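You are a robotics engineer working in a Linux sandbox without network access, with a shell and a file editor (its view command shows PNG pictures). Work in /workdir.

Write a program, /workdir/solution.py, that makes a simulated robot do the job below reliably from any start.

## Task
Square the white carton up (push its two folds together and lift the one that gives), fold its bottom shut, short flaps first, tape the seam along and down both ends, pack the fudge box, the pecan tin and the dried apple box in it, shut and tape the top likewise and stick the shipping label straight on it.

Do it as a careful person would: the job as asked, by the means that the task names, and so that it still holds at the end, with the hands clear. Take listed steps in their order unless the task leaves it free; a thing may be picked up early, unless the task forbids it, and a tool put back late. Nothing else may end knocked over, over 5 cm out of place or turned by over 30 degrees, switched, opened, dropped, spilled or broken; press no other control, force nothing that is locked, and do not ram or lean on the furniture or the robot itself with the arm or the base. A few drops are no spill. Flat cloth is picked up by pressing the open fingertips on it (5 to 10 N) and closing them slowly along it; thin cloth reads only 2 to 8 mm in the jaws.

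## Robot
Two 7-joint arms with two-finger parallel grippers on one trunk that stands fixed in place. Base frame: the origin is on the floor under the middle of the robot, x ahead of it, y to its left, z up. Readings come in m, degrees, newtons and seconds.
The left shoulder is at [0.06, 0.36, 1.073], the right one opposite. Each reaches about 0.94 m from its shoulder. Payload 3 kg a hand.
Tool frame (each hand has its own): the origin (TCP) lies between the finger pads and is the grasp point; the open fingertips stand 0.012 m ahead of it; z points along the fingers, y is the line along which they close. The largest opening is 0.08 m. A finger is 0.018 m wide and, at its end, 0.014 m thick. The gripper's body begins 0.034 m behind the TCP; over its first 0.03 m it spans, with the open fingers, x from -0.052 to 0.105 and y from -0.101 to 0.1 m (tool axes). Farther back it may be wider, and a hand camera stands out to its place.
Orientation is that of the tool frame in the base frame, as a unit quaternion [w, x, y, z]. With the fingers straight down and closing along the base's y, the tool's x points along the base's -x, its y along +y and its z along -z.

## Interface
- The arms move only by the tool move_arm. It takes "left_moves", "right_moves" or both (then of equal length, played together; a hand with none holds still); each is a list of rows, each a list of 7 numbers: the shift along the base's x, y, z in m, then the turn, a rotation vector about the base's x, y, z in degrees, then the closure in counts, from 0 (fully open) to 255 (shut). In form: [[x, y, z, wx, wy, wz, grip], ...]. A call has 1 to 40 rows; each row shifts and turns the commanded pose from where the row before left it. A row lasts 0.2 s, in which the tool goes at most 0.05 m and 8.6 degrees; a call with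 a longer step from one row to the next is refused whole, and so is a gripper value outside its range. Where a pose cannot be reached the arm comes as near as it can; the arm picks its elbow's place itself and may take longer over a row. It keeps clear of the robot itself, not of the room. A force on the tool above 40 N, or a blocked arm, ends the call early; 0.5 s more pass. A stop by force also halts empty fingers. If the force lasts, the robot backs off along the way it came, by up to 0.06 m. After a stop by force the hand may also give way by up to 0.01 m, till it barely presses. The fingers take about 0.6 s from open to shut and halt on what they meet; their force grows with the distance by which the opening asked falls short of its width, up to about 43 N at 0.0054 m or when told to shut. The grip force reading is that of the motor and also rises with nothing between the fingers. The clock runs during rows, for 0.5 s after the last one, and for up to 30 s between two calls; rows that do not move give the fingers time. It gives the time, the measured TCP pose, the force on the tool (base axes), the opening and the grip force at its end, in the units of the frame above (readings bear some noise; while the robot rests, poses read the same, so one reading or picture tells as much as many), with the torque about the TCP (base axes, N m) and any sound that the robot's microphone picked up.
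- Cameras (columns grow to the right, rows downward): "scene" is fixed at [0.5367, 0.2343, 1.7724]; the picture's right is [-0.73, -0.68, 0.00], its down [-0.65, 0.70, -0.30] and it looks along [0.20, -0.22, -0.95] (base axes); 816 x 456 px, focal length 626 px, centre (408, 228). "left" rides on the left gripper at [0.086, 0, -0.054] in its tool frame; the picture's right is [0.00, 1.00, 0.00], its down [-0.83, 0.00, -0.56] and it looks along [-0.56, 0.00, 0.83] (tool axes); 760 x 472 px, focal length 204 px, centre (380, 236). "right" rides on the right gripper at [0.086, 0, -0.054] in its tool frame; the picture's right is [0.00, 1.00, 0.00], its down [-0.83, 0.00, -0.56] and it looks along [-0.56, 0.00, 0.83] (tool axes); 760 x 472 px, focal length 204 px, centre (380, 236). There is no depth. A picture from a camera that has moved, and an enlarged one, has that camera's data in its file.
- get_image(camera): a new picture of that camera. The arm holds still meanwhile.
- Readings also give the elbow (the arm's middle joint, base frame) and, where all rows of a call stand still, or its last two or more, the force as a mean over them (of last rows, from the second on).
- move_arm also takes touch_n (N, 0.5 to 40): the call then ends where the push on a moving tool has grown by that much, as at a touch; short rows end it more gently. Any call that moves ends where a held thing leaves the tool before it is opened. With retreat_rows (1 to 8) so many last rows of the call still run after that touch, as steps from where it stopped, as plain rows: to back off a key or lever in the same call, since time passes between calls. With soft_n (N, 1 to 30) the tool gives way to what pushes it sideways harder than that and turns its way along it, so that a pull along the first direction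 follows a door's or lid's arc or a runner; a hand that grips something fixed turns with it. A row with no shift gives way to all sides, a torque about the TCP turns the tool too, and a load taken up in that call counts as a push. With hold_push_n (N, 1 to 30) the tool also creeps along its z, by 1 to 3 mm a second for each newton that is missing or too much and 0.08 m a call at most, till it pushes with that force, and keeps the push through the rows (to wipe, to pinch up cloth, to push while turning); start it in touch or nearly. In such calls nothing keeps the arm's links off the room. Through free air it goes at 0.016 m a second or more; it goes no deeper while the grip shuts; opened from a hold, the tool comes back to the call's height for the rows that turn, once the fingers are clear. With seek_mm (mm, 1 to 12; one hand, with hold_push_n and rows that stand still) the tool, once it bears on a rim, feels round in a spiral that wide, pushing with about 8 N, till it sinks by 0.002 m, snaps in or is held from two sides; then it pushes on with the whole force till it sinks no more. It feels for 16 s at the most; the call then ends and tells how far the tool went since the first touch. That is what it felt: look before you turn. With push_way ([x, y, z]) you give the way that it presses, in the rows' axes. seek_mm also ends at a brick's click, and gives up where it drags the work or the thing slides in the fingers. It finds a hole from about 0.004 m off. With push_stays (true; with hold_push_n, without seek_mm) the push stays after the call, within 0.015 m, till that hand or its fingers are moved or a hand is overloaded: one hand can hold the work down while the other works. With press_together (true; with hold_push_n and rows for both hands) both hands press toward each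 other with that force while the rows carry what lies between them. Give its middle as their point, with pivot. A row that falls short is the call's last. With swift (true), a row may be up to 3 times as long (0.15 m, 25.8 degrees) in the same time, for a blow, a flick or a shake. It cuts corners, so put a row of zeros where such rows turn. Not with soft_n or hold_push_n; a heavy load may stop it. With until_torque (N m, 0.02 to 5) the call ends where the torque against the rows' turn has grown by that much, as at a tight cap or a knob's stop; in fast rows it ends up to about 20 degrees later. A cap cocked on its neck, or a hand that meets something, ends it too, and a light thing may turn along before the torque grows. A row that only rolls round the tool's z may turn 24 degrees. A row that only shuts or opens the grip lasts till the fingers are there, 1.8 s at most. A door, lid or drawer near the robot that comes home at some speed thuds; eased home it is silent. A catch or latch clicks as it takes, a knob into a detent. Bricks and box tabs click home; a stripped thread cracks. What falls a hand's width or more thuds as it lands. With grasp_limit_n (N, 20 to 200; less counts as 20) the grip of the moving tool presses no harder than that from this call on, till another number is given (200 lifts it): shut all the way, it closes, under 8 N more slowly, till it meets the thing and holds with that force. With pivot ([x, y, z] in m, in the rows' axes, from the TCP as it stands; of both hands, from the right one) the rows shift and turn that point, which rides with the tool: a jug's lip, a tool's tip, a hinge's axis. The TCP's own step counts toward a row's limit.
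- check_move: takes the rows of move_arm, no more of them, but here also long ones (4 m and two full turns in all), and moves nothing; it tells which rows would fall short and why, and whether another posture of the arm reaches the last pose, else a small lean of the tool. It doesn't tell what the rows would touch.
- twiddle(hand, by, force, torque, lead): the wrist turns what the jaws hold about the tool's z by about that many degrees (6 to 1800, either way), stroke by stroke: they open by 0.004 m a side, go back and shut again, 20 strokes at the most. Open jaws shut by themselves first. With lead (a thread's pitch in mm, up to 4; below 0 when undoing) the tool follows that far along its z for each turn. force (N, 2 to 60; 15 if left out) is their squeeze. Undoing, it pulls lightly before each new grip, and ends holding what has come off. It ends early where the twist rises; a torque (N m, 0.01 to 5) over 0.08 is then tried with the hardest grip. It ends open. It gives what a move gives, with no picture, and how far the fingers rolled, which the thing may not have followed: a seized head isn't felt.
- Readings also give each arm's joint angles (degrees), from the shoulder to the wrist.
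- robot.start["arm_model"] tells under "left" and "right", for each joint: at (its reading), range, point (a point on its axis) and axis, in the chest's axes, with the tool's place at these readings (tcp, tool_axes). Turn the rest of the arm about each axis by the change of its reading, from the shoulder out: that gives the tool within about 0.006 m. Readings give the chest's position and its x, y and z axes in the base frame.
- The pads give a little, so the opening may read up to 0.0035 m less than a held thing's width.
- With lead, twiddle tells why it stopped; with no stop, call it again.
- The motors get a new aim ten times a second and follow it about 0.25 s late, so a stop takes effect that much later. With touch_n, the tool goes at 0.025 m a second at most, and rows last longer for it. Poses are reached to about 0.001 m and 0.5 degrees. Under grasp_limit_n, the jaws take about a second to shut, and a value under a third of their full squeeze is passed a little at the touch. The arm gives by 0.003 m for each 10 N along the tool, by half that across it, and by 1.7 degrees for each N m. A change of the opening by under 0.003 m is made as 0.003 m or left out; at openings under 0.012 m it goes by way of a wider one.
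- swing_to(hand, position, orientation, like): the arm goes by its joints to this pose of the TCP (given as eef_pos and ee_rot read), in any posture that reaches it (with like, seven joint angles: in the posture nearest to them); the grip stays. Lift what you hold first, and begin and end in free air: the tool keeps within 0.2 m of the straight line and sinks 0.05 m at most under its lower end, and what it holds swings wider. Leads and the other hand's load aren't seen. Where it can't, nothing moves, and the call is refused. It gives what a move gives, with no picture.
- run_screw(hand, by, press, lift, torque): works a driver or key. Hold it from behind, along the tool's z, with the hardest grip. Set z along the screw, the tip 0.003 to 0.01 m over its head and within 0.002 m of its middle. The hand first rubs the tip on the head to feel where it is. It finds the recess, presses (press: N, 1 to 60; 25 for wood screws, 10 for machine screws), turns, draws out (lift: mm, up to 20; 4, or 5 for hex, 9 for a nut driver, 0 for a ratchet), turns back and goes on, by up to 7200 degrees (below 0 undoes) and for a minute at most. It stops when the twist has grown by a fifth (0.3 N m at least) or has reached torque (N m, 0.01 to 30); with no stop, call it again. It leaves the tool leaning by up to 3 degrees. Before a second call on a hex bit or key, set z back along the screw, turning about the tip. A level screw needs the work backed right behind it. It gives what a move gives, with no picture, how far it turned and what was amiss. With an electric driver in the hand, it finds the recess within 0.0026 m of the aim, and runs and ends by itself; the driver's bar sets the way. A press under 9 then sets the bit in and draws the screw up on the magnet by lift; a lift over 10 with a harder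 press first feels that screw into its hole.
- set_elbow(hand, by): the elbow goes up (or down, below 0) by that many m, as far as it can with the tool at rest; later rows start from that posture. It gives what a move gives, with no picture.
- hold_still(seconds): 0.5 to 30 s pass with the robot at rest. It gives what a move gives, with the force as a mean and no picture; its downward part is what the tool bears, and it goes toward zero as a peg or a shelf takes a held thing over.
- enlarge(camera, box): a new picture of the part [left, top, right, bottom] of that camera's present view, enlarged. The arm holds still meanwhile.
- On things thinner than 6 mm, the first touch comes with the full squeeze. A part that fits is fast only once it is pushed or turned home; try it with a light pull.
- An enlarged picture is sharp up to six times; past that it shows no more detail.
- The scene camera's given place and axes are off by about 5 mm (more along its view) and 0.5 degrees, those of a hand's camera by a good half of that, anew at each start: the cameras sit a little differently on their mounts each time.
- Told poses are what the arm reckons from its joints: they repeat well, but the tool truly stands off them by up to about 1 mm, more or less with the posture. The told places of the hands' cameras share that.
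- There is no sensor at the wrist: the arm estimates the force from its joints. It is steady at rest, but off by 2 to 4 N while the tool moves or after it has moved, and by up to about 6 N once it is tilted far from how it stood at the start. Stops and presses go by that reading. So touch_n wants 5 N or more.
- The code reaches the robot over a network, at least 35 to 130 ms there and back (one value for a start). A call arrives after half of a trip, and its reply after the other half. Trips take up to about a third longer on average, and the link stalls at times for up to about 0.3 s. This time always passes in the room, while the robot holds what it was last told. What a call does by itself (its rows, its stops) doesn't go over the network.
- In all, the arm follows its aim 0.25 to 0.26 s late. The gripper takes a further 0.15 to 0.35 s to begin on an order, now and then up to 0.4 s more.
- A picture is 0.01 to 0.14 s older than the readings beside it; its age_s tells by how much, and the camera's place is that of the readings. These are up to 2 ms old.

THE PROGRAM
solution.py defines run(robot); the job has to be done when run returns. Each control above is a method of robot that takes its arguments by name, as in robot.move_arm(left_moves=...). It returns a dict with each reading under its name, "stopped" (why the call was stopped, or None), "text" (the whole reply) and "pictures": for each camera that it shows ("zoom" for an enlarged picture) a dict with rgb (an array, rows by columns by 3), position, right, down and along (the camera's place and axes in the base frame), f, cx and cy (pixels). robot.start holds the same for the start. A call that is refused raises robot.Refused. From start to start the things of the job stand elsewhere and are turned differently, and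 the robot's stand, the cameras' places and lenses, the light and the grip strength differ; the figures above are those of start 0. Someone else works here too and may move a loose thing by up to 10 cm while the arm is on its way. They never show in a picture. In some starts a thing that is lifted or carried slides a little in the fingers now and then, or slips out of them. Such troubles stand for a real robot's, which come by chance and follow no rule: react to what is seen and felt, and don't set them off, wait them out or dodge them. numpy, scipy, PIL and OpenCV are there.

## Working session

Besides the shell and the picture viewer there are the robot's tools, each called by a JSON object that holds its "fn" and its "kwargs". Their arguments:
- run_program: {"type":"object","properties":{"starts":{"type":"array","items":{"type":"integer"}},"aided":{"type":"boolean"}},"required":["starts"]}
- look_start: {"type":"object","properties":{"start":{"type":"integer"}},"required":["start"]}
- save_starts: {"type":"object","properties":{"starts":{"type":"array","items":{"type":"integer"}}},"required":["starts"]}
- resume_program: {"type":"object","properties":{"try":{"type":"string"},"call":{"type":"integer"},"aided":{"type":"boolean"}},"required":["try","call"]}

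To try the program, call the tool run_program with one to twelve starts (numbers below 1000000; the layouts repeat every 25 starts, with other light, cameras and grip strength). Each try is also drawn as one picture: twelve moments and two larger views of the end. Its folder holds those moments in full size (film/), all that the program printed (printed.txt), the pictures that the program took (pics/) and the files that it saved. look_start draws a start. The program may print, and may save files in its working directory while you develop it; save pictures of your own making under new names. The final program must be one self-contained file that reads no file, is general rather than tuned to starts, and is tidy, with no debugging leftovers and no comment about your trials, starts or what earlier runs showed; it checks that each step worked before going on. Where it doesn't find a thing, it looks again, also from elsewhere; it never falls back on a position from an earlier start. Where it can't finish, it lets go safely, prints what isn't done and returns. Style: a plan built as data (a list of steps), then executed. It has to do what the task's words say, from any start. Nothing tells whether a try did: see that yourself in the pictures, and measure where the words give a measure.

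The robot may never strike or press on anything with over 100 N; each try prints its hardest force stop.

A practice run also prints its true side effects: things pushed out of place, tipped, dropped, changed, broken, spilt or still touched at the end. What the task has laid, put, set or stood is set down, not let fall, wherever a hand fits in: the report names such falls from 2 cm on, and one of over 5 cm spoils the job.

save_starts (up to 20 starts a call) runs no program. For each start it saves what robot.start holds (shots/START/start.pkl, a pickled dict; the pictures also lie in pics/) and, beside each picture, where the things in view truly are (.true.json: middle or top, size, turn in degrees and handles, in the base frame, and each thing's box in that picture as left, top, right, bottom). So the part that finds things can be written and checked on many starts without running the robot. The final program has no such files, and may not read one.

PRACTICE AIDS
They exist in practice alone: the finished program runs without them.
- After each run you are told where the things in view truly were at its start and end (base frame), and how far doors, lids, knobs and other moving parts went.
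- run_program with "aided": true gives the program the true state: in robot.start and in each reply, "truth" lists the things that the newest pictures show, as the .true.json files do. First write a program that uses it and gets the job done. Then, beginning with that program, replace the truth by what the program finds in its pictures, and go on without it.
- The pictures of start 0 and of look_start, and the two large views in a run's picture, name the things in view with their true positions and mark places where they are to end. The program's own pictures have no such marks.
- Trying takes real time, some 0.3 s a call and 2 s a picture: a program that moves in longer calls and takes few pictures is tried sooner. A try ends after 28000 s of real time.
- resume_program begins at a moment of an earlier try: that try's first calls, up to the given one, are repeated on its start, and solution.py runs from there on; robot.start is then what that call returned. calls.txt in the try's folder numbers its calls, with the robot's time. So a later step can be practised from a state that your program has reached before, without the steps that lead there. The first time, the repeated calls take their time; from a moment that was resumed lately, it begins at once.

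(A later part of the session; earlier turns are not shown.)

{"fn": "run_program", "kwargs": {"starts": [1101,1102,1103,1106,1110,1112,1114,1115,1117,1120,1121,1123], "aided": true}}

```text
start 1101: the program ran to its end; ended at 1005 s after 437 calls; force stops 0; side effects: none; picture: runs/072_start1101/film.png
truly, at the start (base frame, m): fudge box middle [0.624, -0.191, 0.758], turned -142.0 degrees; white carton inside top [0.709, 0.248, 0.818], turned -92.0 degrees; pecan tin middle [0.819, -0.344, 0.771], turned 78.0 degrees; dried apple box middle [0.624, -0.34, 0.76], turned -170.0 degrees; shipping label middle [0.768, -0.2, 0.815], turned -109.0 degrees; white carton left bottom flap middle [0.67, 0.285, 0.748], turned to 0.0 degrees (shut 90.0, open 0.0); white carton front bottom flap middle [0.665, 0.25, 0.742], turned to 0.0 degrees (shut 90.0, open 0.0); white carton left wall middle [0.755, 0.282, 0.748], turned to 2.0 degrees (shut 90.0, open 0.0); white carton back bottom flap middle [0.66, 0.1, 0.751], turned to 0.0 degrees (shut 90.0, open 0.0); white carton left top flap middle [0.84, 0.279, 0.748], turned to 0.0 degrees (shut 90.0, open 0.0); white carton back wall middle [0.749, 0.097, 0.751], turned to 178.0 degrees (shut 90.0, open 0.0); white carton front top flap middle [0.842, 0.244, 0.742], turned to 0.0 degrees (shut 90.0, open 0.0)
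truly, at the end (base frame, m): white carton middle [0.598, 0.145, 0.866], turned -87.0 degrees; fudge box middle [0.624, -0.191, 0.758], turned -142.0 degrees; white carton inside top [0.674, 0.15, 0.911], turned -87.0 degrees; pecan tin middle [0.819, -0.344, 0.771], turned 78.0 degrees; shipping label middle [0.768, -0.2, 0.815], turned -109.0 degrees; white carton left bottom flap middle [0.668, 0.22, 0.914], turned to 88.6 degrees (shut 90.0, open 0.0); white carton left wall middle [0.668, 0.258, 0.866], turned to 87.4 degrees (shut 90.0, open 0.0); white carton right bottom flap middle [0.68, 0.073, 0.914], turned to 88.6 degrees (shut 90.0, open 0.0); white carton right wall middle [0.681, 0.035, 0.866], turned to 87.4 degrees (shut 90.0, open 0.0); white carton back bottom flap middle [0.725, 0.146, 0.945], turned to 43.5 degrees (shut 90.0, open 0.0); white carton front bottom flap middle [0.624, 0.147, 0.944], turned to 44.5 degrees (shut 90.0, open 0.0); white carton left top flap middle [0.668, 0.258, 0.782], turned to -0.1 degrees (shut 90.0, open 0.0); white carton back wall middle [0.751, 0.148, 0.866], turned to 92.6 degrees (shut 90.0, open 0.0); white carton right top flap middle [0.681, 0.035, 0.782], turned to 0.1 degrees (shut 90.0, open 0.0); blue tape gun middle [0.713, 0.548, 0.769], turned -51.0 degrees; label feeder middle [0.792, -0.208, 0.777], turned -109.0 degrees
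truly, parts that move: white carton left bottom flap turns from 90 (shut) to 0 (open) degrees: 0 at the start, 0 to 109.3 on the way, 88.6 at the end; white carton front bottom flap turns from 90 (shut) to 0 (open) degrees: 0 at the start, -3.3 to 88.8 on the way, 44.5 at the end; white carton left wall turns from 90 (shut) to 0 (open) degrees: 2 at the start, 2 to 94 on the way, 87.4 at the end; white carton back bottom flap turns from 90 (shut) to 0 (open) degrees: 0 at the start, -1 to 88.9 on the way, 43.5 at the end; white carton left top flap turns from 90 (shut) to 0 (open) degrees: 0 at the start, -0.1 to 0 on the way, -0.1 at the end; white carton back wall turns from 90 (shut) to 0 (open) degrees: 178 at the start, 86 to 178 on the way, 92.6 at the end; white carton front top flap turns from 90 (shut) to 0 (open) degrees: 0 at the start, 0 to 1.2 on the way, 1.2 at the end; white carton back top flap turns from 90 (shut) to 0 (open) degrees: 0 at the start, 0 to 1.3 on the way, 1.3 at the end
EXC

start 1102: the program ran to its end; ended at 953 s after 462 calls; force stops 0; side effects: none; picture: runs/072_start1102/film.png
truly, at the start (base frame, m): fudge box middle [0.629, -0.02, 0.758], turned -164.0 degrees; white carton inside top [0.524, 0.365, 0.818], turned -68.0 degrees; pecan tin middle [0.693, -0.165, 0.771], turned 56.0 degrees; dried apple box middle [0.901, -0.071, 0.76], turned 11.0 degrees; shipping label middle [0.82, 0.047, 0.815], turned -64.0 degrees; white carton left bottom flap middle [0.473, 0.383, 0.748], turned to 0.0 degrees (shut 90.0, open 0.0); white carton front bottom flap middle [0.483, 0.349, 0.742], turned to 0.0 degrees (shut 90.0, open 0.0); white carton left wall middle [0.552, 0.415, 0.748], turned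 to 2.0 degrees (shut 90.0, open 0.0); white carton back bottom flap middle [0.539, 0.21, 0.751], turned to 0.0 degrees (shut 90.0, open 0.0); white carton left top flap middle [0.63, 0.447, 0.748], turned to 0.0 degrees (shut 90.0, open 0.0); white carton back wall middle [0.621, 0.243, 0.751], turned to 178.0 degrees (shut 90.0, open 0.0); white carton front top flap middle [0.647, 0.416, 0.742], turned to 0.0 degrees (shut 90.0, open 0.0); white carton right bottom flap middle [0.556, 0.179, 0.744], turned to -0.0 degrees (shut 90.0, open 0.0); white carton right wall middle [0.635, 0.211, 0.744], turned to 2.0 degrees (shut 90.0, open 0.0); white carton back top flap middle [0.704, 0.277, 0.751], turned to 0.0 degrees (shut 90.0, open 0.0); white carton right top flap middle [0.713, 0.243, 0.744], turned to -0.0 degrees (shut 90.0, open 0.0)
truly, at the end (base frame, m): white carton middle [0.523, 0.171, 0.866], turned -86.0 degrees; fudge box middle [0.7, -0.268, 0.758], turned -165.0 degrees; white carton inside top [0.599, 0.176, 0.911], turned -86.0 degrees; pecan tin middle [0.693, -0.165, 0.771], turned 56.0 degrees; dried apple box middle [0.849, -0.165, 0.76], turned 9.0 degrees; shipping label middle [0.82, 0.047, 0.815], turned -64.0 degrees; white carton left bottom flap middle [0.593, 0.246, 0.914], turned to 88.6 degrees (shut 90.0, open 0.0); white carton left wall middle [0.592, 0.284, 0.866], turned to 87.4 degrees (shut 90.0, open 0.0); white carton right bottom flap middle [0.606, 0.099, 0.914], turned to 88.6 degrees (shut 90.0, open 0.0); white carton right wall middle [0.607, 0.061, 0.866], turned to 87.4 degrees (shut 90.0, open 0.0); white carton back bottom flap middle [0.65, 0.173, 0.945], turned to 43.2 degrees (shut 90.0, open 0.0); white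 carton front bottom flap middle [0.549, 0.173, 0.945], turned to 43.9 degrees (shut 90.0, open 0.0); white carton left top flap middle [0.592, 0.284, 0.782], turned to -0.0 degrees (shut 90.0, open 0.0); white carton back wall middle [0.676, 0.175, 0.866], turned to 92.6 degrees (shut 90.0, open 0.0); white carton right top flap middle [0.607, 0.061, 0.782], turned to 0.0 degrees (shut 90.0, open 0.0); blue tape gun middle [0.599, 0.643, 0.769], turned 4.0 degrees
truly, parts that move: white carton left bottom flap turns from 90 (shut) to 0 (open) degrees: 0 at the start, 0 to 108.9 on the way, 88.6 at the end; white carton front bottom flap turns from 90 (shut) to 0 (open) degrees: 0 at the start, -3.7 to 88.5 on the way, 43.9 at the end; white carton left wall turns from 90 (shut) to 0 (open) degrees: 2 at the start, 2 to 94.4 on the way, 87.4 at the end; white carton back bottom flap turns from 90 (shut) to 0 (open) degrees: 0 at the start, -1.2 to 88.4 on the way, 43.2 at the end; white carton left top flap turns from 90 (shut) to 0 (open) degrees: 0 at the start, 0 to 0 on the way, -0 at the end; white carton back wall turns from 90 (shut) to 0 (open) degrees: 178 at the start, 85.6 to 178 on the way, 92.6 at the end; white carton front top flap turns from 90 (shut) to 0 (open) degrees: 0 at the start, 0 to 1.5 on the way, 1.5 at the end; white carton right bottom flap turns from 90 (shut) to 0 (open) degrees: -0 at the start, -0 to 106 on the way, 88.6 at the end

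start 1103: the program ran to its end; ended at 960 s after 423 calls; force stops 4, the hardest at 72 N; side effects: none; picture: runs/072_start1103/film.png
truly, at the start (base frame, m): fudge box middle [0.703, -0.184, 0.758], turned -90.0 degrees; white carton inside top [0.608, 0.314, 0.818], turned -81.0 degrees; pecan tin middle [0.62, -0.035, 0.771], turned -77.0 degrees; dried apple box middle [0.596, -0.154, 0.76], turned 66.0 degrees; shipping label middle [0.79, -0.132, 0.815], turned -90.0 degrees; white carton left bottom flap middle [0.563, 0.342, 0.748], turned to 0.0 degrees (shut 90.0, open 0.0); white carton left wall middle [0.647, 0.355, 0.748], turned to 2.0 degrees (shut 90.0, open 0.0); white carton front bottom flap middle [0.565, 0.307, 0.742], turned to 0.0 degrees (shut 90.0, open 0.0); label feeder middle [0.816, -0.132, 0.777], turned -90.0 degrees; white carton left top flap middle [0.731, 0.368, 0.748], turned to 0.0 degrees (shut 90.0, open 0.0); white carton front top flap middle [0.74, 0.334, 0.742], turned to 0.0 degrees (shut 90.0, open 0.0); white carton back bottom flap middle [0.587, 0.159, 0.751], turned to 0.0 degrees (shut 90.0, open 0.0); white carton back wall middle [0.675, 0.172, 0.751], turned to 178.0 degrees (shut 90.0, open 0.0); white carton back top flap middle [0.763, 0.185, 0.751], turned to 0.0 degrees (shut 90.0, open 0.0); white carton right bottom flap middle [0.596, 0.125, 0.744], turned to -0.0 degrees (shut 90.0, open 0.0); white carton right wall middle [0.68, 0.137, 0.744], turned to 2.0 degrees (shut 90.0, open 0.0)
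truly, at the end (base frame, m): white carton middle [0.56, 0.128, 0.866], turned -86.0 degrees; fudge box middle [0.705, -0.207, 0.79], turned -28.0 degrees; white carton inside top [0.637, 0.133, 0.911], turned -86.0 degrees; pecan tin middle [0.601, -0.27, 0.771], turned -77.0 degrees; shipping label middle [0.792, -0.134, 0.815], turned -88.0 degrees; white carton left bottom flap middle [0.631, 0.204, 0.914], turned to 88.6 degrees (shut 90.0, open 0.0); white carton left wall middle [0.63, 0.242, 0.866], turned to 87.4 degrees (shut 90.0, open 0.0); white carton right bottom flap middle [0.644, 0.057, 0.914], turned to 88.6 degrees (shut 90.0, open 0.0); white carton right wall middle [0.645, 0.019, 0.866], turned to 87.4 degrees (shut 90.0, open 0.0); white carton back bottom flap middle [0.688, 0.13, 0.945], turned to 43.7 degrees (shut 90.0, open 0.0); white carton front bottom flap middle [0.587, 0.13, 0.945], turned to 44.1 degrees (shut 90.0, open 0.0); white carton left top flap middle [0.63, 0.242, 0.782], turned to -0.0 degrees (shut 90.0, open 0.0); blue tape gun middle [0.671, 0.527, 0.769], turned -47.0 degrees; white carton right top flap middle [0.645, 0.019, 0.782], turned to 0.0 degrees (shut 90.0, open 0.0); white carton back wall middle [0.714, 0.132, 0.866], turned to 92.6 degrees (shut 90.0, open 0.0); white carton front top flap middle [0.561, 0.128, 0.778], turned to 0.4 degrees (shut 90.0, open 0.0)
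truly, parts that move: white carton left bottom flap turns from 90 (shut) to 0 (open) degrees: 0 at the start, 0 to 108.9 on the way, 88.6 at the end; white carton left wall turns from 90 (shut) to 0 (open) degrees: 2 at the start, 2 to 93.1 on the way, 87.4 at the end; white carton front bottom flap turns from 90 (shut) to 0 (open) degrees: 0 at the start, -1.7 to 89.1 on the way, 44.1 at the end; white carton left top flap turns from 90 (shut) to 0 (open) degrees: 0 at the start, 0 to 0 on the way, -0 at the end; white carton front top flap turns from 90 (shut) to 0 (open) degrees: 0 at the start, 0 to 0.9 on the way, 0.4 at the end; white carton back bottom flap turns from 90 (shut) to 0 (open) degrees: 0 at the start, -2.1 to 89.3 on the way, 43.7 at the end; white carton back wall turns from 90 (shut) to 0 (open) degrees: 178 at the start, 86.9 to 178 on the way, 92.6 at the end; white carton back top flap turns from 90 (shut) to 0 (open) degrees: 0 at the start, 0 to 3.7 on the way, 1.5 at the end
EXC

start 1106: the program ran to its end; ended at 971 s after 478 calls; force stops 0; side effects: none; picture: runs/072_start1106/film.png
truly, at the start (base frame, m): fudge box middle [0.694, -0.095, 0.758], turned -122.0 degrees; white carton inside top [0.597, 0.328, 0.818], turned -61.0 degrees; pecan tin middle [0.701, 0.02, 0.771], turned -169.0 degrees; dried apple box middle [0.828, -0.119, 0.76], turned 141.0 degrees; shipping label middle [0.856, 0.036, 0.815], turned -61.0 degrees; white carton left wall middle [0.619, 0.38, 0.748], turned to 2.0 degrees (shut 90.0, open 0.0); white carton left bottom flap middle [0.545, 0.338, 0.748], turned to 0.0 degrees (shut 90.0, open 0.0); white carton front bottom flap middle [0.559, 0.306, 0.742], turned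 to 0.0 degrees (shut 90.0, open 0.0); white carton left top flap middle [0.693, 0.422, 0.748], turned to 0.0 degrees (shut 90.0, open 0.0); white carton front top flap middle [0.713, 0.393, 0.742], turned to 0.0 degrees (shut 90.0, open 0.0); white carton back wall middle [0.71, 0.219, 0.751], turned to 178.0 degrees (shut 90.0, open 0.0); white carton back bottom flap middle [0.632, 0.175, 0.751], turned to 0.0 degrees (shut 90.0, open 0.0); white carton back top flap middle [0.787, 0.262, 0.751], turned to 0.0 degrees (shut 90.0, open 0.0); white carton right bottom flap middle [0.653, 0.147, 0.744], turned to -0.0 degrees (shut 90.0, open 0.0); blue tape gun middle [0.709, 0.618, 0.769], turned 8.0 degrees
truly, at the end (base frame, m): white carton middle [0.595, 0.196, 0.866], turned -85.0 degrees; fudge box middle [0.561, 0.69, 0.758], turned -122.0 degrees; white carton inside top [0.671, 0.203, 0.911], turned -85.0 degrees; pecan tin middle [0.702, -0.231, 0.771], turned -168.0 degrees; dried apple box middle [0.818, -0.13, 0.76], turned 111.0 degrees; shipping label middle [0.856, 0.036, 0.815], turned -61.0 degrees; white carton left bottom flap middle [0.663, 0.273, 0.914], turned to 88.6 degrees (shut 90.0, open 0.0); white carton left wall middle [0.661, 0.311, 0.866], turned to 87.4 degrees (shut 90.0, open 0.0); white carton right bottom flap middle [0.68, 0.126, 0.914], turned to 88.6 degrees (shut 90.0, open 0.0); white carton right wall middle [0.682, 0.088, 0.866], turned to 87.4 degrees (shut 90.0, open 0.0); white carton back bottom flap middle [0.722, 0.201, 0.945], turned to 44.1 degrees (shut 90.0, open 0.0); white carton front bottom flap middle [0.621, 0.198, 0.945], turned to 44.0 degrees (shut 90.0, open 0.0); blue tape gun middle [0.649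, 0.557, 0.769], turned -29.0 degrees; white carton left top flap middle [0.661, 0.311, 0.782], turned to -0.1 degrees (shut 90.0, open 0.0); white carton back wall middle [0.748, 0.203, 0.866], turned to 92.6 degrees (shut 90.0, open 0.0); white carton right top flap middle [0.682, 0.088, 0.782], turned to 0.1 degrees (shut 90.0, open 0.0)
truly, parts that move: white carton left wall turns from 90 (shut) to 0 (open) degrees: 2 at the start, 2 to 94.6 on the way, 87.4 at the end; white carton left bottom flap turns from 90 (shut) to 0 (open) degrees: 0 at the start, 0 to 108 on the way, 88.6 at the end; white carton front bottom flap turns from 90 (shut) to 0 (open) degrees: 0 at the start, -4.1 to 90 on the way, 44 at the end; white carton left top flap turns from 90 (shut) to 0 (open) degrees: 0 at the start, -0.1 to 0 on the way, -0.1 at the end; white carton front top flap turns from 90 (shut) to 0 (open) degrees: 0 at the start, -0.1 to 2.1 on the way, 1.5 at the end; white carton back wall turns from 90 (shut) to 0 (open) degrees: 178 at the start, 85.4 to 178 on the way, 92.6 at the end; white carton back bottom flap turns from 90 (shut) to 0 (open) degrees: 0 at the start, -0.6 to 90 on the way, 44.1 at the end; white carton back top flap turns from 90 (shut) to 0 (open) degrees: 0 at the start, 0 to 5.4 on the way, 0.8 at the end
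EXC

start 1110: the program ran to its end; ended at 911 s after 459 calls; force stops 0; side effects: none; picture: runs/072_start1110/film.png
truly, at the start (base frame, m): fudge box middle [0.633, -0.282, 0.758], turned 72.0 degrees; white carton inside top [0.684, 0.137, 0.818], turned -103.0 degrees; pecan tin middle [0.803, -0.396, 0.771], turned -93.0 degrees; dried apple box middle [0.589, -0.49, 0.76], turned 102.0 degrees; shipping label middle [0.771, -0.23, 0.815], turned -104.0 degrees; white carton left bottom flap middle [0.652, 0.18, 0.748], turned to 0.0 degrees (shut 90.0, open 0.0); white carton front bottom flap middle [0.641, 0.147, 0.742], turned to 0.0 degrees (shut 90.0, open 0.0); white carton left wall middle [0.735, 0.161, 0.748], turned to 2.0 degrees (shut 90.0, open 0.0); label feeder middle [0.796, -0.236, 0.777], turned -104.0 degrees; white carton back bottom flap middle [0.608, 0.0, 0.751], turned to 0.0 degrees (shut 90.0, open 0.0); white carton right bottom flap middle [0.604, -0.035, 0.744], turned to -0.0 degrees (shut 90.0, open 0.0); white carton right wall middle [0.686, -0.054, 0.744], turned to 2.0 degrees (shut 90.0, open 0.0); white carton back wall middle [0.694, -0.019, 0.751], turned to 178.0 degrees (shut 90.0, open 0.0); white carton left top flap middle [0.818, 0.142, 0.748], turned to 0.0 degrees (shut 90.0, open 0.0); white carton right top flap middle [0.769, -0.072, 0.744], turned to -0.0 degrees (shut 90.0, open 0.0); white carton front top flap middle [0.814, 0.107, 0.742], turned to 0.0 degrees (shut 90.0, open 0.0)
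truly, at the end (base frame, m): white carton middle [0.603, 0.121, 0.866], turned -82.0 degrees; white carton inside top [0.679, 0.132, 0.911], turned -82.0 degrees; white carton left bottom flap middle [0.668, 0.201, 0.914], turned to 88.6 degrees (shut 90.0, open 0.0); white carton left wall middle [0.665, 0.239, 0.866], turned to 87.4 degrees (shut 90.0, open 0.0); white carton right bottom flap middle [0.691, 0.055, 0.914], turned to 88.6 degrees (shut 90.0, open 0.0); white carton right wall middle [0.694, 0.017, 0.866], turned to 87.4 degrees (shut 90.0, open 0.0); white carton back bottom flap middle [0.73, 0.132, 0.945], turned to 43.0 degrees (shut 90.0, open 0.0); white carton front bottom flap middle [0.629, 0.125, 0.945], turned to 43.4 degrees (shut 90.0, open 0.0); white carton left top flap middle [0.665, 0.239, 0.782], turned to -0.1 degrees (shut 90.0, open 0.0); white carton back wall middle [0.756, 0.135, 0.866], turned to 92.6 degrees (shut 90.0, open 0.0); white carton right top flap middle [0.694, 0.018, 0.782], turned to 0.1 degrees (shut 90.0, open 0.0); label feeder middle [0.796, -0.236, 0.777], turned -104.0 degrees; blue tape gun middle [0.909, 0.344, 0.769], turned -23.0 degrees; white carton back top flap middle [0.755, 0.135, 0.778], turned to 1.5 degrees (shut 90.0, open 0.0); white carton front top flap middle [0.603, 0.121, 0.778], turned to -0.0 degrees (shut 90.0, open 0.0)
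truly, parts that move: white carton left bottom flap turns from 90 (shut) to 0 (open) degrees: 0 at the start, 0 to 108.8 on the way, 88.6 at the end; white carton front bottom flap turns from 90 (shut) to 0 (open) degrees: 0 at the start, -3.3 to 88.1 on the way, 43.4 at the end; white carton left wall turns from 90 (shut) to 0 (open) degrees: 2 at the start, 2 to 94.2 on the way, 87.4 at the end; white carton back bottom flap turns from 90 (shut) to 0 (open) degrees: 0 at the start, -1.3 to 88.1 on the way, 43 at the end; white carton right bottom flap turns from 90 (shut) to 0 (open) degrees: -0 at the start, -0 to 105 on the way, 88.6 at the end; white carton right wall turns from 90 (shut) to 0 (open) degrees: 2 at the start, 2 to 87.5 on the way, 87.4 at the end; white carton back wall turns from 90 (shut) to 0 (open) degrees: 178 at the start, 85.8 to 178 on the way, 92.6 at the end; white carton left top flap turns from 90 (shut) to 0 (open) degrees: 0 at the start, -0.1 to 0 on the way, -0.1 at the end

start 1112: the program ran to its end; ended at 1003 s after 440 calls; force stops 0; side effects: none; picture: runs/072_start1112/film.png
truly, at the start (base frame, m): fudge box middle [0.677, -0.237, 0.758], turned 3.0 degrees; white carton inside top [0.643, 0.178, 0.818], turned -89.0 degrees; pecan tin middle [0.507, -0.434, 0.771], turned -43.0 degrees; dried apple box middle [0.642, -0.367, 0.76], turned -29.0 degrees; shipping label middle [0.803, -0.216, 0.815], turned -115.0 degrees; white carton left bottom flap middle [0.602, 0.213, 0.748], turned to 0.0 degrees (shut 90.0, open 0.0); white carton front bottom flap middle [0.599, 0.177, 0.742], turned to 0.0 degrees (shut 90.0, open 0.0); white carton left wall middle [0.687, 0.214, 0.748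], turned to 2.0 degrees (shut 90.0, open 0.0); white carton back bottom flap middle [0.601, 0.027, 0.751], turned to 0.0 degrees (shut 90.0, open 0.0); white carton right bottom flap middle [0.606, -0.008, 0.744], turned to -0.0 degrees (shut 90.0, open 0.0); white carton back wall middle [0.69, 0.029, 0.751], turned to 178.0 degrees (shut 90.0, open 0.0); white carton left top flap middle [0.772, 0.216, 0.748], turned to 0.0 degrees (shut 90.0, open 0.0); white carton front top flap middle [0.776, 0.18, 0.742], turned to 0.0 degrees (shut 90.0, open 0.0); white carton right wall middle [0.691, -0.006, 0.744], turned to 2.0 degrees (shut 90.0, open 0.0); label feeder middle [0.826, -0.227, 0.777], turned -115.0 degrees; white carton back top flap middle [0.779, 0.031, 0.751], turned to 0.0 degrees (shut 90.0, open 0.0)
truly, at the end (base frame, m): white carton middle [0.595, 0.063, 0.866], turned -89.0 degrees; fudge box middle [0.64, -0.249, 0.758], turned 2.0 degrees; white carton inside top [0.672, 0.064, 0.911], turned -89.0 degrees; shipping label middle [0.803, -0.216, 0.815], turned -115.0 degrees; white carton left bottom flap middle [0.669, 0.135, 0.914], turned to 88.6 degrees (shut 90.0, open 0.0); white carton left wall middle [0.671, 0.173, 0.866], turned to 87.4 degrees (shut 90.0, open 0.0); white carton right bottom flap middle [0.675, -0.013, 0.914], turned to 88.6 degrees (shut 90.0, open 0.0); white carton right wall middle [0.674, -0.051, 0.866], turned to 87.4 degrees (shut 90.0, open 0.0); white carton back bottom flap middle [0.723, 0.059, 0.945], turned to 43.6 degrees (shut 90.0, open 0.0); white carton front bottom flap middle [0.622, 0.063, 0.945], turned to 43.6 degrees (shut 90.0, open 0.0); white carton left top flap middle [0.671, 0.173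, 0.782], turned to -0.0 degrees (shut 90.0, open 0.0); white carton back wall middle [0.749, 0.059, 0.866], turned to 92.6 degrees (shut 90.0, open 0.0); blue tape gun middle [0.759, 0.453, 0.769], turned -62.0 degrees; white carton right top flap middle [0.674, -0.051, 0.782], turned to 0.0 degrees (shut 90.0, open 0.0); white carton back top flap middle [0.748, 0.059, 0.778], turned to 1.5 degrees (shut 90.0, open 0.0); white carton front top flap middle [0.596, 0.063, 0.778], turned to 0.7 degrees (shut 90.0, open 0.0)
truly, parts that move: white carton left bottom flap turns from 90 (shut) to 0 (open) degrees: 0 at the start, 0 to 107 on the way, 88.6 at the end; white carton front bottom flap turns from 90 (shut) to 0 (open) degrees: 0 at the start, -3.6 to 89.8 on the way, 43.6 at the end; white carton left wall turns from 90 (shut) to 0 (open) degrees: 2 at the start, 2 to 94 on the way, 87.4 at the end; white carton back bottom flap turns from 90 (shut) to 0 (open) degrees: 0 at the start, -1 to 89.7 on the way, 43.6 at the end; white carton right bottom flap turns from 90 (shut) to 0 (open) degrees: -0 at the start, -0 to 106.8 on the way, 88.6 at the end; white carton back wall turns from 90 (shut) to 0 (open) degrees: 178 at the start, 86 to 178 on the way, 92.6 at the end; white carton left top flap turns from 90 (shut) to 0 (open) degrees: 0 at the start, 0 to 0 on the way, -0 at the end; white carton front top flap turns from 90 (shut) to 0 (open) degrees: 0 at the start, -0.2 to 2 on the way, 0.7 at the end
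EXC

start 1114: the program ran to its end; ended at 972 s after 461 calls; force stops 1, the hardest at 40 N; side effects: none; picture: runs/072_start1114/film.png
truly, at the start (base frame, m): fudge box middle [0.709, -0.354, 0.758], turned 6.0 degrees; white carton inside top [0.696, 0.142, 0.818], turned -90.0 degrees; pecan tin middle [0.604, -0.224, 0.771], turned 53.0 degrees; dried apple box middle [0.556, -0.345, 0.76], turned 163.0 degrees; shipping label middle [0.769, -0.222, 0.815], turned -77.0 degrees; white carton left bottom flap middle [0.655, 0.177, 0.748], turned to 0.0 degrees (shut 90.0, open 0.0); white carton front bottom flap middle [0.652, 0.142, 0.742], turned to 0.0 degrees (shut 90.0, open 0.0); white carton left wall middle [0.74, 0.178, 0.748], turned to 2.0 degrees (shut 90.0, open 0.0); white carton back bottom flap middle [0.653, -0.008, 0.751], turned to 0.0 degrees (shut 90.0, open 0.0); label feeder middle [0.794, -0.217, 0.777], turned -77.0 degrees; blue tape gun middle [0.739, 0.376, 0.769], turned 3.0 degrees; white carton back wall middle [0.742, -0.007, 0.751], turned to 178.0 degrees (shut 90.0, open 0.0); white carton left top flap middle [0.825, 0.178, 0.748], turned to 0.0 degrees (shut 90.0, open 0.0); white carton front top flap middle [0.829, 0.143, 0.742], turned to 0.0 degrees (shut 90.0, open 0.0)
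truly, at the end (base frame, m): white carton middle [0.555, 0.098, 0.866], turned -86.0 degrees; fudge box middle [0.679, -0.41, 0.758], turned 4.0 degrees; white carton inside top [0.631, 0.103, 0.911], turned -86.0 degrees; pecan tin middle [0.604, -0.224, 0.771], turned 53.0 degrees; shipping label middle [0.769, -0.222, 0.815], turned -77.0 degrees; white carton left bottom flap middle [0.626, 0.173, 0.914], turned to 88.6 degrees (shut 90.0, open 0.0); white carton left wall middle [0.625, 0.211, 0.866], turned to 87.4 degrees (shut 90.0, open 0.0); white carton right bottom flap middle [0.638, 0.026, 0.914], turned to 88.6 degrees (shut 90.0, open 0.0); white carton right wall middle [0.639, -0.012, 0.866], turned to 87.4 degrees (shut 90.0, open 0.0); white carton back bottom flap middle [0.682, 0.1, 0.945], turned to 43.5 degrees (shut 90.0, open 0.0); white carton front bottom flap middle [0.581, 0.1, 0.945], turned to 43.2 degrees (shut 90.0, open 0.0); white carton left top flap middle [0.625, 0.211, 0.782], turned to -0.0 degrees (shut 90.0, open 0.0); white carton back wall middle [0.709, 0.101, 0.866], turned to 92.6 degrees (shut 90.0, open 0.0); white carton right top flap middle [0.639, -0.012, 0.782], turned to 0.0 degrees (shut 90.0, open 0.0); blue tape gun middle [0.656, 0.509, 0.769], turned -54.0 degrees; white carton front top flap middle [0.555, 0.098, 0.778], turned to 0.6 degrees (shut 90.0, open 0.0)
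truly, parts that move: white carton left bottom flap turns from 90 (shut) to 0 (open) degrees: 0 at the start, 0 to 108.4 on the way, 88.6 at the end; white carton front bottom flap turns from 90 (shut) to 0 (open) degrees: 0 at the start, -1.6 to 88.5 on the way, 43.2 at the end; white carton left wall turns from 90 (shut) to 0 (open) degrees: 2 at the start, 2 to 93.3 on the way, 87.4 at the end; white carton back bottom flap turns from 90 (shut) to 0 (open) degrees: 0 at the start, -1.6 to 88.7 on the way, 43.5 at the end; white carton back wall turns from 90 (shut) to 0 (open) degrees: 178 at the start, 86.7 to 178 on the way, 92.6 at the end; white carton left top flap turns from 90 (shut) to 0 (open) degrees: 0 at the start, 0 to 0 on the way, -0 at the end; white carton front top flap turns from 90 (shut) to 0 (open) degrees: 0 at the start, 0 to 1.5 on the way, 0.6 at the end; white carton back top flap turns from 90 (shut) to 0 (open) degrees: 0 at the start, -0.1 to 3.7 on the way, 1.5 at the end
EXC

start 1115: the program did not end by itself; ended at 586 s after 288 calls; force stops 0; side effects: none; picture: runs/072_start1115/film.png
truly, at the start (base frame, m): fudge box middle [0.62, -0.094, 0.758], turned 163.0 degrees; white carton inside top [0.601, 0.25, 0.818], turned -91.0 degrees; pecan tin middle [0.784, -0.069, 0.771], turned -39.0 degrees; dried apple box middle [0.604, -0.257, 0.76], turned 79.0 degrees; shipping label middle [0.754, -0.209, 0.815], turned -73.0 degrees; white carton left bottom flap middle [0.562, 0.286, 0.748], turned to 0.0 degrees (shut 90.0, open 0.0); label feeder middle [0.778, -0.201, 0.777], turned -73.0 degrees; white carton front bottom flap middle [0.557, 0.251, 0.742], turned to 0.0 degrees (shut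 90.0, open 0.0); white carton left wall middle [0.647, 0.285, 0.748], turned to 2.0 degrees (shut 90.0, open 0.0); white carton left top flap middle [0.731, 0.284, 0.748], turned to 0.0 degrees (shut 90.0, open 0.0); white carton right bottom flap middle [0.559, 0.066, 0.744], turned to -0.0 degrees (shut 90.0, open 0.0); white carton front top flap middle [0.735, 0.249, 0.742], turned to 0.0 degrees (shut 90.0, open 0.0); white carton right wall middle [0.643, 0.065, 0.744], turned to 2.0 degrees (shut 90.0, open 0.0); white carton back bottom flap middle [0.555, 0.101, 0.751], turned to 0.0 degrees (shut 90.0, open 0.0); white carton back wall middle [0.644, 0.1, 0.751], turned to 178.0 degrees (shut 90.0, open 0.0); white carton right top flap middle [0.728, 0.064, 0.744], turned to -0.0 degrees (shut 90.0, open 0.0)
truly, at the end (base frame, m): white carton middle [0.577, 0.168, 0.866], turned -88.0 degrees; fudge box middle [0.601, -0.149, 0.758], turned 163.0 degrees; white carton inside top [0.654, 0.17, 0.911], turned -88.0 degrees; pecan tin middle [0.841, -0.33, 0.771], turned -39.0 degrees; dried apple box middle [0.604, -0.257, 0.76], turned 79.0 degrees; shipping label middle [0.754, -0.209, 0.815], turned -73.0 degrees; white carton left bottom flap middle [0.65, 0.24, 0.914], turned to 88.6 degrees (shut 90.0, open 0.0); white carton left wall middle [0.651, 0.279, 0.866], turned to 87.4 degrees (shut 90.0, open 0.0); white carton right bottom flap middle [0.658, 0.093, 0.914], turned to 88.6 degrees (shut 90.0, open 0.0); white carton right wall middle [0.658, 0.055, 0.866], turned to 87.4 degrees (shut 90.0, open 0.0); white carton back bottom flap middle [0.705, 0.165, 0.945], turned to 44.0 degrees (shut 90.0, open 0.0); white carton front bottom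 flap middle [0.604, 0.168, 0.945], turned to 43.9 degrees (shut 90.0, open 0.0); blue tape gun middle [0.708, 0.446, 0.769], turned -73.0 degrees; white carton left top flap middle [0.651, 0.279, 0.782], turned to -0.1 degrees (shut 90.0, open 0.0); white carton back wall middle [0.731, 0.166, 0.866], turned to 92.6 degrees (shut 90.0, open 0.0); white carton right top flap middle [0.658, 0.055, 0.782], turned to 0.1 degrees (shut 90.0, open 0.0)
truly, parts that move: white carton left bottom flap turns from 90 (shut) to 0 (open) degrees: 0 at the start, 0 to 107.5 on the way, 88.6 at the end; white carton front bottom flap turns from 90 (shut) to 0 (open) degrees: 0 at the start, -4 to 90 on the way, 43.9 at the end; white carton left wall turns from 90 (shut) to 0 (open) degrees: 2 at the start, 2 to 93.5 on the way, 87.4 at the end; white carton left top flap turns from 90 (shut) to 0 (open) degrees: 0 at the start, -0.1 to 0 on the way, -0.1 at the end; white carton right bottom flap turns from 90 (shut) to 0 (open) degrees: -0 at the start, -0 to 109.2 on the way, 88.6 at the end; white carton front top flap turns from 90 (shut) to 0 (open) degrees: 0 at the start, -0.1 to 2.2 on the way, 1.3 at the end; white carton right wall turns from 90 (shut) to 0 (open) degrees: 2 at the start, 2 to 87.6 on the way, 87.4 at the end; white carton back bottom flap turns from 90 (shut) to 0 (open) degrees: 0 at the start, -0.1 to 89.9 on the way, 44 at the end

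start 1117: the program ran to its end; ended at 972 s after 490 calls; force stops 0; side effects: none; picture: runs/072_start1117/film.png
truly, at the start (base frame, m): fudge box middle [0.6, -0.06, 0.758], turned -78.0 degrees; white carton inside top [0.632, 0.312, 0.818], turned -88.0 degrees; pecan tin middle [0.698, -0.054, 0.771], turned 31.0 degrees; dried apple box middle [0.642, -0.169, 0.76], turned -85.0 degrees; shipping label middle [0.861, -0.013, 0.815], turned -98.0 degrees; white carton left bottom flap middle [0.59, 0.346, 0.748], turned to 0.0 degrees (shut 90.0, open 0.0); white carton front bottom flap middle [0.588, 0.31, 0.742], turned to 0.0 degrees (shut 90.0, open 0.0); white carton back bottom flap middle [0.593, 0.161, 0.751], turned to 0.0 degrees (shut 90.0, open 0.0); white carton left wall middle [0.675, 0.349, 0.748], turned to 2.0 degrees (shut 90.0, open 0.0); white carton right bottom flap middle [0.598, 0.126, 0.744], turned to -0.0 degrees (shut 90.0, open 0.0); white carton back wall middle [0.682, 0.164, 0.751], turned to 178.0 degrees (shut 90.0, open 0.0); white carton right wall middle [0.683, 0.128, 0.744], turned to 2.0 degrees (shut 90.0, open 0.0); white carton left top flap middle [0.76, 0.352, 0.748], turned to 0.0 degrees (shut 90.0, open 0.0); white carton front top flap middle [0.765, 0.317, 0.742], turned to 0.0 degrees (shut 90.0, open 0.0); white carton back top flap middle [0.771, 0.167, 0.751], turned to 0.0 degrees (shut 90.0, open 0.0)
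truly, at the end (base frame, m): white carton middle [0.521, 0.217, 0.866], turned -80.0 degrees; fudge box middle [0.8, -0.189, 0.758], turned -48.0 degrees; white carton inside top [0.597, 0.23, 0.911], turned -80.0 degrees; pecan tin middle [0.72, -0.274, 0.771], turned 34.0 degrees; dried apple box middle [0.642, -0.169, 0.76], turned -85.0 degrees; shipping label middle [0.861, -0.013, 0.815], turned -98.0 degrees; blue tape gun middle [0.617, 0.612, 0.789], turned -43.0 degrees
truly, parts that move: white carton left bottom flap turns from 90 (shut) to 0 (open) degrees: 0 at the start, 0 to 110.1 on the way, 88.6 at the end; white carton front bottom flap turns from 90 (shut) to 0 (open) degrees: 0 at the start, -2.7 to 90 on the way, 44.2 at the end; white carton back bottom flap turns from 90 (shut) to 0 (open) degrees: 0 at the start, -1.3 to 90 on the way, 44.2 at the end; white carton left wall turns from 90 (shut) to 0 (open) degrees: 2 at the start, 2 to 91.6 on the way, 87.4 at the end; white carton right bottom flap turns from 90 (shut) to 0 (open) degrees: -0 at the start, -0 to 108.4 on the way, 88.6 at the end; white carton back wall turns from 90 (shut) to 0 (open) degrees: 178 at the start, 88.4 to 178 on the way, 92.6 at the end; white carton right wall turns from 90 (shut) to 0 (open) degrees: 2 at the start, 2 to 91.6 on the way, 87.4 at the end; white carton left top flap turns from 90 (shut) to 0 (open) degrees: 0 at the start, -0.1 to 0 on the way, -0.1 at the end

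start 1120: the program ran to its end; ended at 954 s after 389 calls; force stops 0; side effects: none; picture: runs/072_start1120/film.png
truly, at the start (base frame, m): white carton middle [0.659, 0.304, 0.742], turned 111.0 degrees; fudge box middle [0.625, 0.081, 0.758], turned 106.0 degrees; white carton inside top [0.701, 0.32, 0.818], turned 111.0 degrees; pecan tin middle [0.804, -0.048, 0.771], turned 113.0 degrees; dried apple box middle [0.689, -0.113, 0.76], turned 78.0 degrees; shipping label middle [0.749, 0.098, 0.815], turned -101.0 degrees; white carton back top flap middle [0.522, 0.411, 0.751], turned to 0.0 degrees (shut 90.0, open 0.0); white carton front top flap middle [0.577, 0.272, 0.742], turned to 0.0 degrees (shut 90.0, open 0.0); white carton back wall middle [0.605, 0.444, 0.751], turned to 178.0 degrees (shut 90.0, open 0.0); white carton left top flap middle [0.593, 0.24, 0.748], turned to 0.0 degrees (shut 90.0, open 0.0); white carton left wall middle [0.672, 0.271, 0.748], turned to 2.0 degrees (shut 90.0, open 0.0); white carton back bottom flap middle [0.688, 0.476, 0.751], turned to 0.0 degrees (shut 90.0, open 0.0)
truly, at the end (base frame, m): white carton middle [0.523, 0.358, 0.866], turned -84.0 degrees; fudge box middle [0.598, 0.049, 0.758], turned 136.0 degrees; white carton inside top [0.599, 0.366, 0.911], turned -84.0 degrees; pecan tin middle [0.64, -0.212, 0.771], turned 113.0 degrees; dried apple box middle [0.689, -0.113, 0.76], turned 78.0 degrees; shipping label middle [0.749, 0.098, 0.815], turned -101.0 degrees; white carton right bottom flap middle [0.61, 0.29, 0.914], turned to 88.6 degrees (shut 90.0, open 0.0); white carton right wall middle [0.612, 0.252, 0.866], turned to 87.4 degrees (shut 90.0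, open 0.0); white carton front bottom flap middle [0.549, 0.36, 0.945], turned to 43.7 degrees (shut 90.0, open 0.0); blue tape gun middle [0.627, 0.695, 0.769], turned -115.0 degrees; white carton back bottom flap middle [0.65, 0.365, 0.945], turned to 43.9 degrees (shut 90.0, open 0.0); white carton right top flap middle [0.612, 0.252, 0.782], turned to 0.1 degrees (shut 90.0, open 0.0); white carton left wall middle [0.588, 0.474, 0.866], turned to 87.4 degrees (shut 90.0, open 0.0); white carton left bottom flap middle [0.59, 0.436, 0.914], turned to 88.6 degrees (shut 90.0, open 0.0); white carton back wall middle [0.677, 0.368, 0.866], turned to 92.6 degrees (shut 90.0, open 0.0); white carton front top flap middle [0.523, 0.358, 0.778], turned to 0.3 degrees (shut 90.0, open 0.0)
truly, parts that move: white carton back top flap turns from 90 (shut) to 0 (open) degrees: 0 at the start, 0 to 3.9 on the way, 1.5 at the end; white carton front top flap turns from 90 (shut) to 0 (open) degrees: 0 at the start, -0.2 to 2 on the way, 0.3 at the end; white carton back wall turns from 90 (shut) to 0 (open) degrees: 178 at the start, 84 to 178 on the way, 92.6 at the end; white carton left top flap turns from 90 (shut) to 0 (open) degrees: 0 at the start, -0.1 to 0 on the way, -0.1 at the end; white carton left wall turns from 90 (shut) to 0 (open) degrees: 2 at the start, 2 to 96 on the way, 87.4 at the end; white carton back bottom flap turns from 90 (shut) to 0 (open) degrees: 0 at the start, -1.5 to 89.5 on the way, 43.9 at the end; white carton front bottom flap turns from 90 (shut) to 0 (open) degrees: 0 at the start, -2.6 to 89.4 on the way, 43.7 at the end; white carton left bottom flap turns from 90 (shut) to 0 (open) degrees: 0 at the start, 0 to 107.8 on the way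, 88.6 at the end
EXC

start 1121: the program ran to its end; ended at 923 s after 442 calls; force stops 0; side effects: none; picture: runs/072_start1121/film.png
truly, at the start (base frame, m): fudge box middle [0.665, -0.154, 0.758], turned -131.0 degrees; white carton inside top [0.655, 0.284, 0.818], turned -88.0 degrees; pecan tin middle [0.559, -0.082, 0.771], turned 67.0 degrees; dried apple box middle [0.768, -0.215, 0.76], turned -170.0 degrees; shipping label middle [0.815, -0.086, 0.815], turned -88.0 degrees; white carton left bottom flap middle [0.613, 0.318, 0.748], turned to 0.0 degrees (shut 90.0, open 0.0); white carton front bottom flap middle [0.61, 0.283, 0.742], turned to 0.0 degrees (shut 90.0, open 0.0); label feeder middle [0.841, -0.085, 0.777], turned -88.0 degrees; white carton left wall middle [0.698, 0.321, 0.748], turned to 2.0 degrees (shut 90.0, open 0.0); white carton back bottom flap middle [0.615, 0.133, 0.751], turned to 0.0 degrees (shut 90.0, open 0.0); white carton left top flap middle [0.783, 0.323, 0.748], turned to 0.0 degrees (shut 90.0, open 0.0); white carton back wall middle [0.704, 0.136, 0.751], turned to 178.0 degrees (shut 90.0, open 0.0); white carton front top flap middle [0.788, 0.288, 0.742], turned to 0.0 degrees (shut 90.0, open 0.0); white carton right bottom flap middle [0.62, 0.098, 0.744], turned to -0.0 degrees (shut 90.0, open 0.0); white carton right wall middle [0.705, 0.1, 0.744], turned to 2.0 degrees (shut 90.0, open 0.0); white carton back top flap middle [0.792, 0.138, 0.751], turned to 0.0 degrees (shut 90.0, open 0.0)
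truly, at the end (base frame, m): white carton middle [0.574, 0.134, 0.866], turned -90.0 degrees; fudge box middle [0.698, -0.328, 0.758], turned 169.0 degrees; white carton inside top [0.651, 0.135, 0.911], turned -90.0 degrees; dried apple box middle [0.768, -0.215, 0.76], turned -170.0 degrees; shipping label middle [0.815, -0.086, 0.815], turned -88.0 degrees; white carton left bottom flap middle [0.649, 0.205, 0.914], turned to 88.6 degrees (shut 90.0, open 0.0); white carton left wall middle [0.65, 0.243, 0.866], turned to 87.4 degrees (shut 90.0, open 0.0); white carton right bottom flap middle [0.653, 0.058, 0.914], turned to 88.6 degrees (shut 90.0, open 0.0); white carton right wall middle [0.652, 0.02, 0.866], turned to 87.4 degrees (shut 90.0, open 0.0); white carton back bottom flap middle [0.701, 0.129, 0.945], turned to 44.1 degrees (shut 90.0, open 0.0); white carton front bottom flap middle [0.601, 0.134, 0.945], turned to 44.2 degrees (shut 90.0, open 0.0); white carton left top flap middle [0.65, 0.243, 0.782], turned to -0.1 degrees (shut 90.0, open 0.0); white carton back wall middle [0.728, 0.129, 0.866], turned to 92.6 degrees (shut 90.0, open 0.0); white carton right top flap middle [0.652, 0.02, 0.782], turned to 0.1 degrees (shut 90.0, open 0.0); blue tape gun middle [0.721, 0.6, 0.769], turned -3.0 degrees; white carton back top flap middle [0.727, 0.129, 0.778], turned to 1.5 degrees (shut 90.0, open 0.0)
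truly, parts that move: white carton left bottom flap turns from 90 (shut) to 0 (open) degrees: 0 at the start, 0 to 109.1 on the way, 88.6 at the end; white carton front bottom flap turns from 90 (shut) to 0 (open) degrees: 0 at the start, -1.7 to 89.7 on the way, 44.2 at the end; white carton left wall turns from 90 (shut) to 0 (open) degrees: 2 at the start, 2 to 93.2 on the way, 87.4 at the end; white carton back bottom flap turns from 90 (shut) to 0 (open) degrees: 0 at the start, -1.3 to 89.5 on the way, 44.1 at the end; white carton left top flap turns from 90 (shut) to 0 (open) degrees: 0 at the start, -0.1 to 0 on the way, -0.1 at the end; white carton back wall turns from 90 (shut) to 0 (open) degrees: 178 at the start, 86.8 to 178 on the way, 92.6 at the end; white carton front top flap turns from 90 (shut) to 0 (open) degrees: 0 at the start, 0 to 2.3 on the way, 0.5 at the end; white carton right bottom flap turns from 90 (shut) to 0 (open) degrees: -0 at the start, -0 to 107.8 on the way, 88.6 at the end

start 1123: the program ran to its end; ended at 978 s after 438 calls; force stops 0; side effects: none; picture: runs/072_start1123/film.png
truly, at the start (base frame, m): fudge box middle [0.533, -0.323, 0.758], turned -120.0 degrees; white carton inside top [0.664, 0.105, 0.818], turned -106.0 degrees; pecan tin middle [0.549, -0.19, 0.771], turned 29.0 degrees; dried apple box middle [0.662, -0.412, 0.76], turned 108.0 degrees; shipping label middle [0.694, -0.249, 0.815], turned -103.0 degrees; white carton left bottom flap middle [0.635, 0.15, 0.748], turned to 0.0 degrees (shut 90.0, open 0.0); white carton left wall middle [0.717, 0.127, 0.748], turned to 2.0 degrees (shut 90.0, open 0.0); white carton front bottom flap middle [0.622, 0.117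, 0.742], turned to 0.0 degrees (shut 90.0, open 0.0); blue tape gun middle [0.823, 0.323, 0.769], turned -18.0 degrees; white carton left top flap middle [0.798, 0.103, 0.748], turned to 0.0 degrees (shut 90.0, open 0.0); label feeder middle [0.72, -0.255, 0.777], turned -103.0 degrees; white carton right bottom flap middle [0.575, -0.062, 0.744], turned to -0.0 degrees (shut 90.0, open 0.0); white carton front top flap middle [0.793, 0.069, 0.742], turned to 0.0 degrees (shut 90.0, open 0.0); white carton back bottom flap middle [0.581, -0.027, 0.751], turned to 0.0 degrees (shut 90.0, open 0.0); white carton back wall middle [0.666, -0.051, 0.751], turned to 178.0 degrees (shut 90.0, open 0.0)
truly, at the end (base frame, m): white carton middle [0.562, 0.116, 0.866], turned -97.0 degrees; white carton inside top [0.638, 0.107, 0.911], turned -97.0 degrees; pecan tin middle [0.549, -0.19, 0.771], turned 29.0 degrees; dried apple box middle [0.662, -0.412, 0.76], turned 108.0 degrees; shipping label middle [0.694, -0.249, 0.815], turned -103.0 degrees; white carton left bottom flap middle [0.645, 0.177, 0.914], turned to 88.6 degrees (shut 90.0, open 0.0); white carton left wall middle [0.651, 0.215, 0.866], turned to 87.4 degrees (shut 90.0, open 0.0); white carton right bottom flap middle [0.631, 0.03, 0.914], turned to 88.6 degrees (shut 90.0, open 0.0); white carton right wall middle [0.625, -0.007, 0.866], turned to 87.4 degrees (shut 90.0, open 0.0); white carton back bottom flap middle [0.688, 0.095, 0.945], turned to 43.6 degrees (shut 90.0, open 0.0); white carton front bottom flap middle [0.588, 0.113, 0.945], turned to 44.0 degrees (shut 90.0, open 0.0); white carton left top flap middle [0.651, 0.215, 0.782], turned to -0.1 degrees (shut 90.0, open 0.0);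 blue tape gun middle [0.743, 0.489, 0.769], turned -67.0 degrees; white carton back wall middle [0.714, 0.092, 0.866], turned to 92.6 degrees (shut 90.0, open 0.0); white carton right top flap middle [0.625, -0.007, 0.782], turned to 0.1 degrees (shut 90.0, open 0.0); label feeder middle [0.72, -0.255, 0.777], turned -103.0 degrees
truly, parts that move: white carton left bottom flap turns from 90 (shut) to 0 (open) degrees: 0 at the start, 0 to 109.1 on the way, 88.6 at the end; white carton left wall turns from 90 (shut) to 0 (open) degrees: 2 at the start, 2 to 93.9 on the way, 87.4 at the end; white carton front bottom flap turns from 90 (shut) to 0 (open) degrees: 0 at the start, -3.6 to 89.3 on the way, 44 at the end; white carton left top flap turns from 90 (shut) to 0 (open) degrees: 0 at the start, -0.1 to 0 on the way, -0.1 at the end; white carton right bottom flap turns from 90 (shut) to 0 (open) degrees: -0 at the start, -0 to 107.1 on the way, 88.6 at the end; white carton front top flap turns from 90 (shut) to 0 (open) degrees: 0 at the start, 0 to 1.8 on the way, 1.8 at the end; white carton back bottom flap turns from 90 (shut) to 0 (open) degrees: 0 at the start, -1.4 to 89.2 on the way, 43.6 at the end; white carton back wall turns from 90 (shut) to 0 (open) degrees: 178 at the start, 86.1 to 178 on the way, 92.6 at the end
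EXC
```

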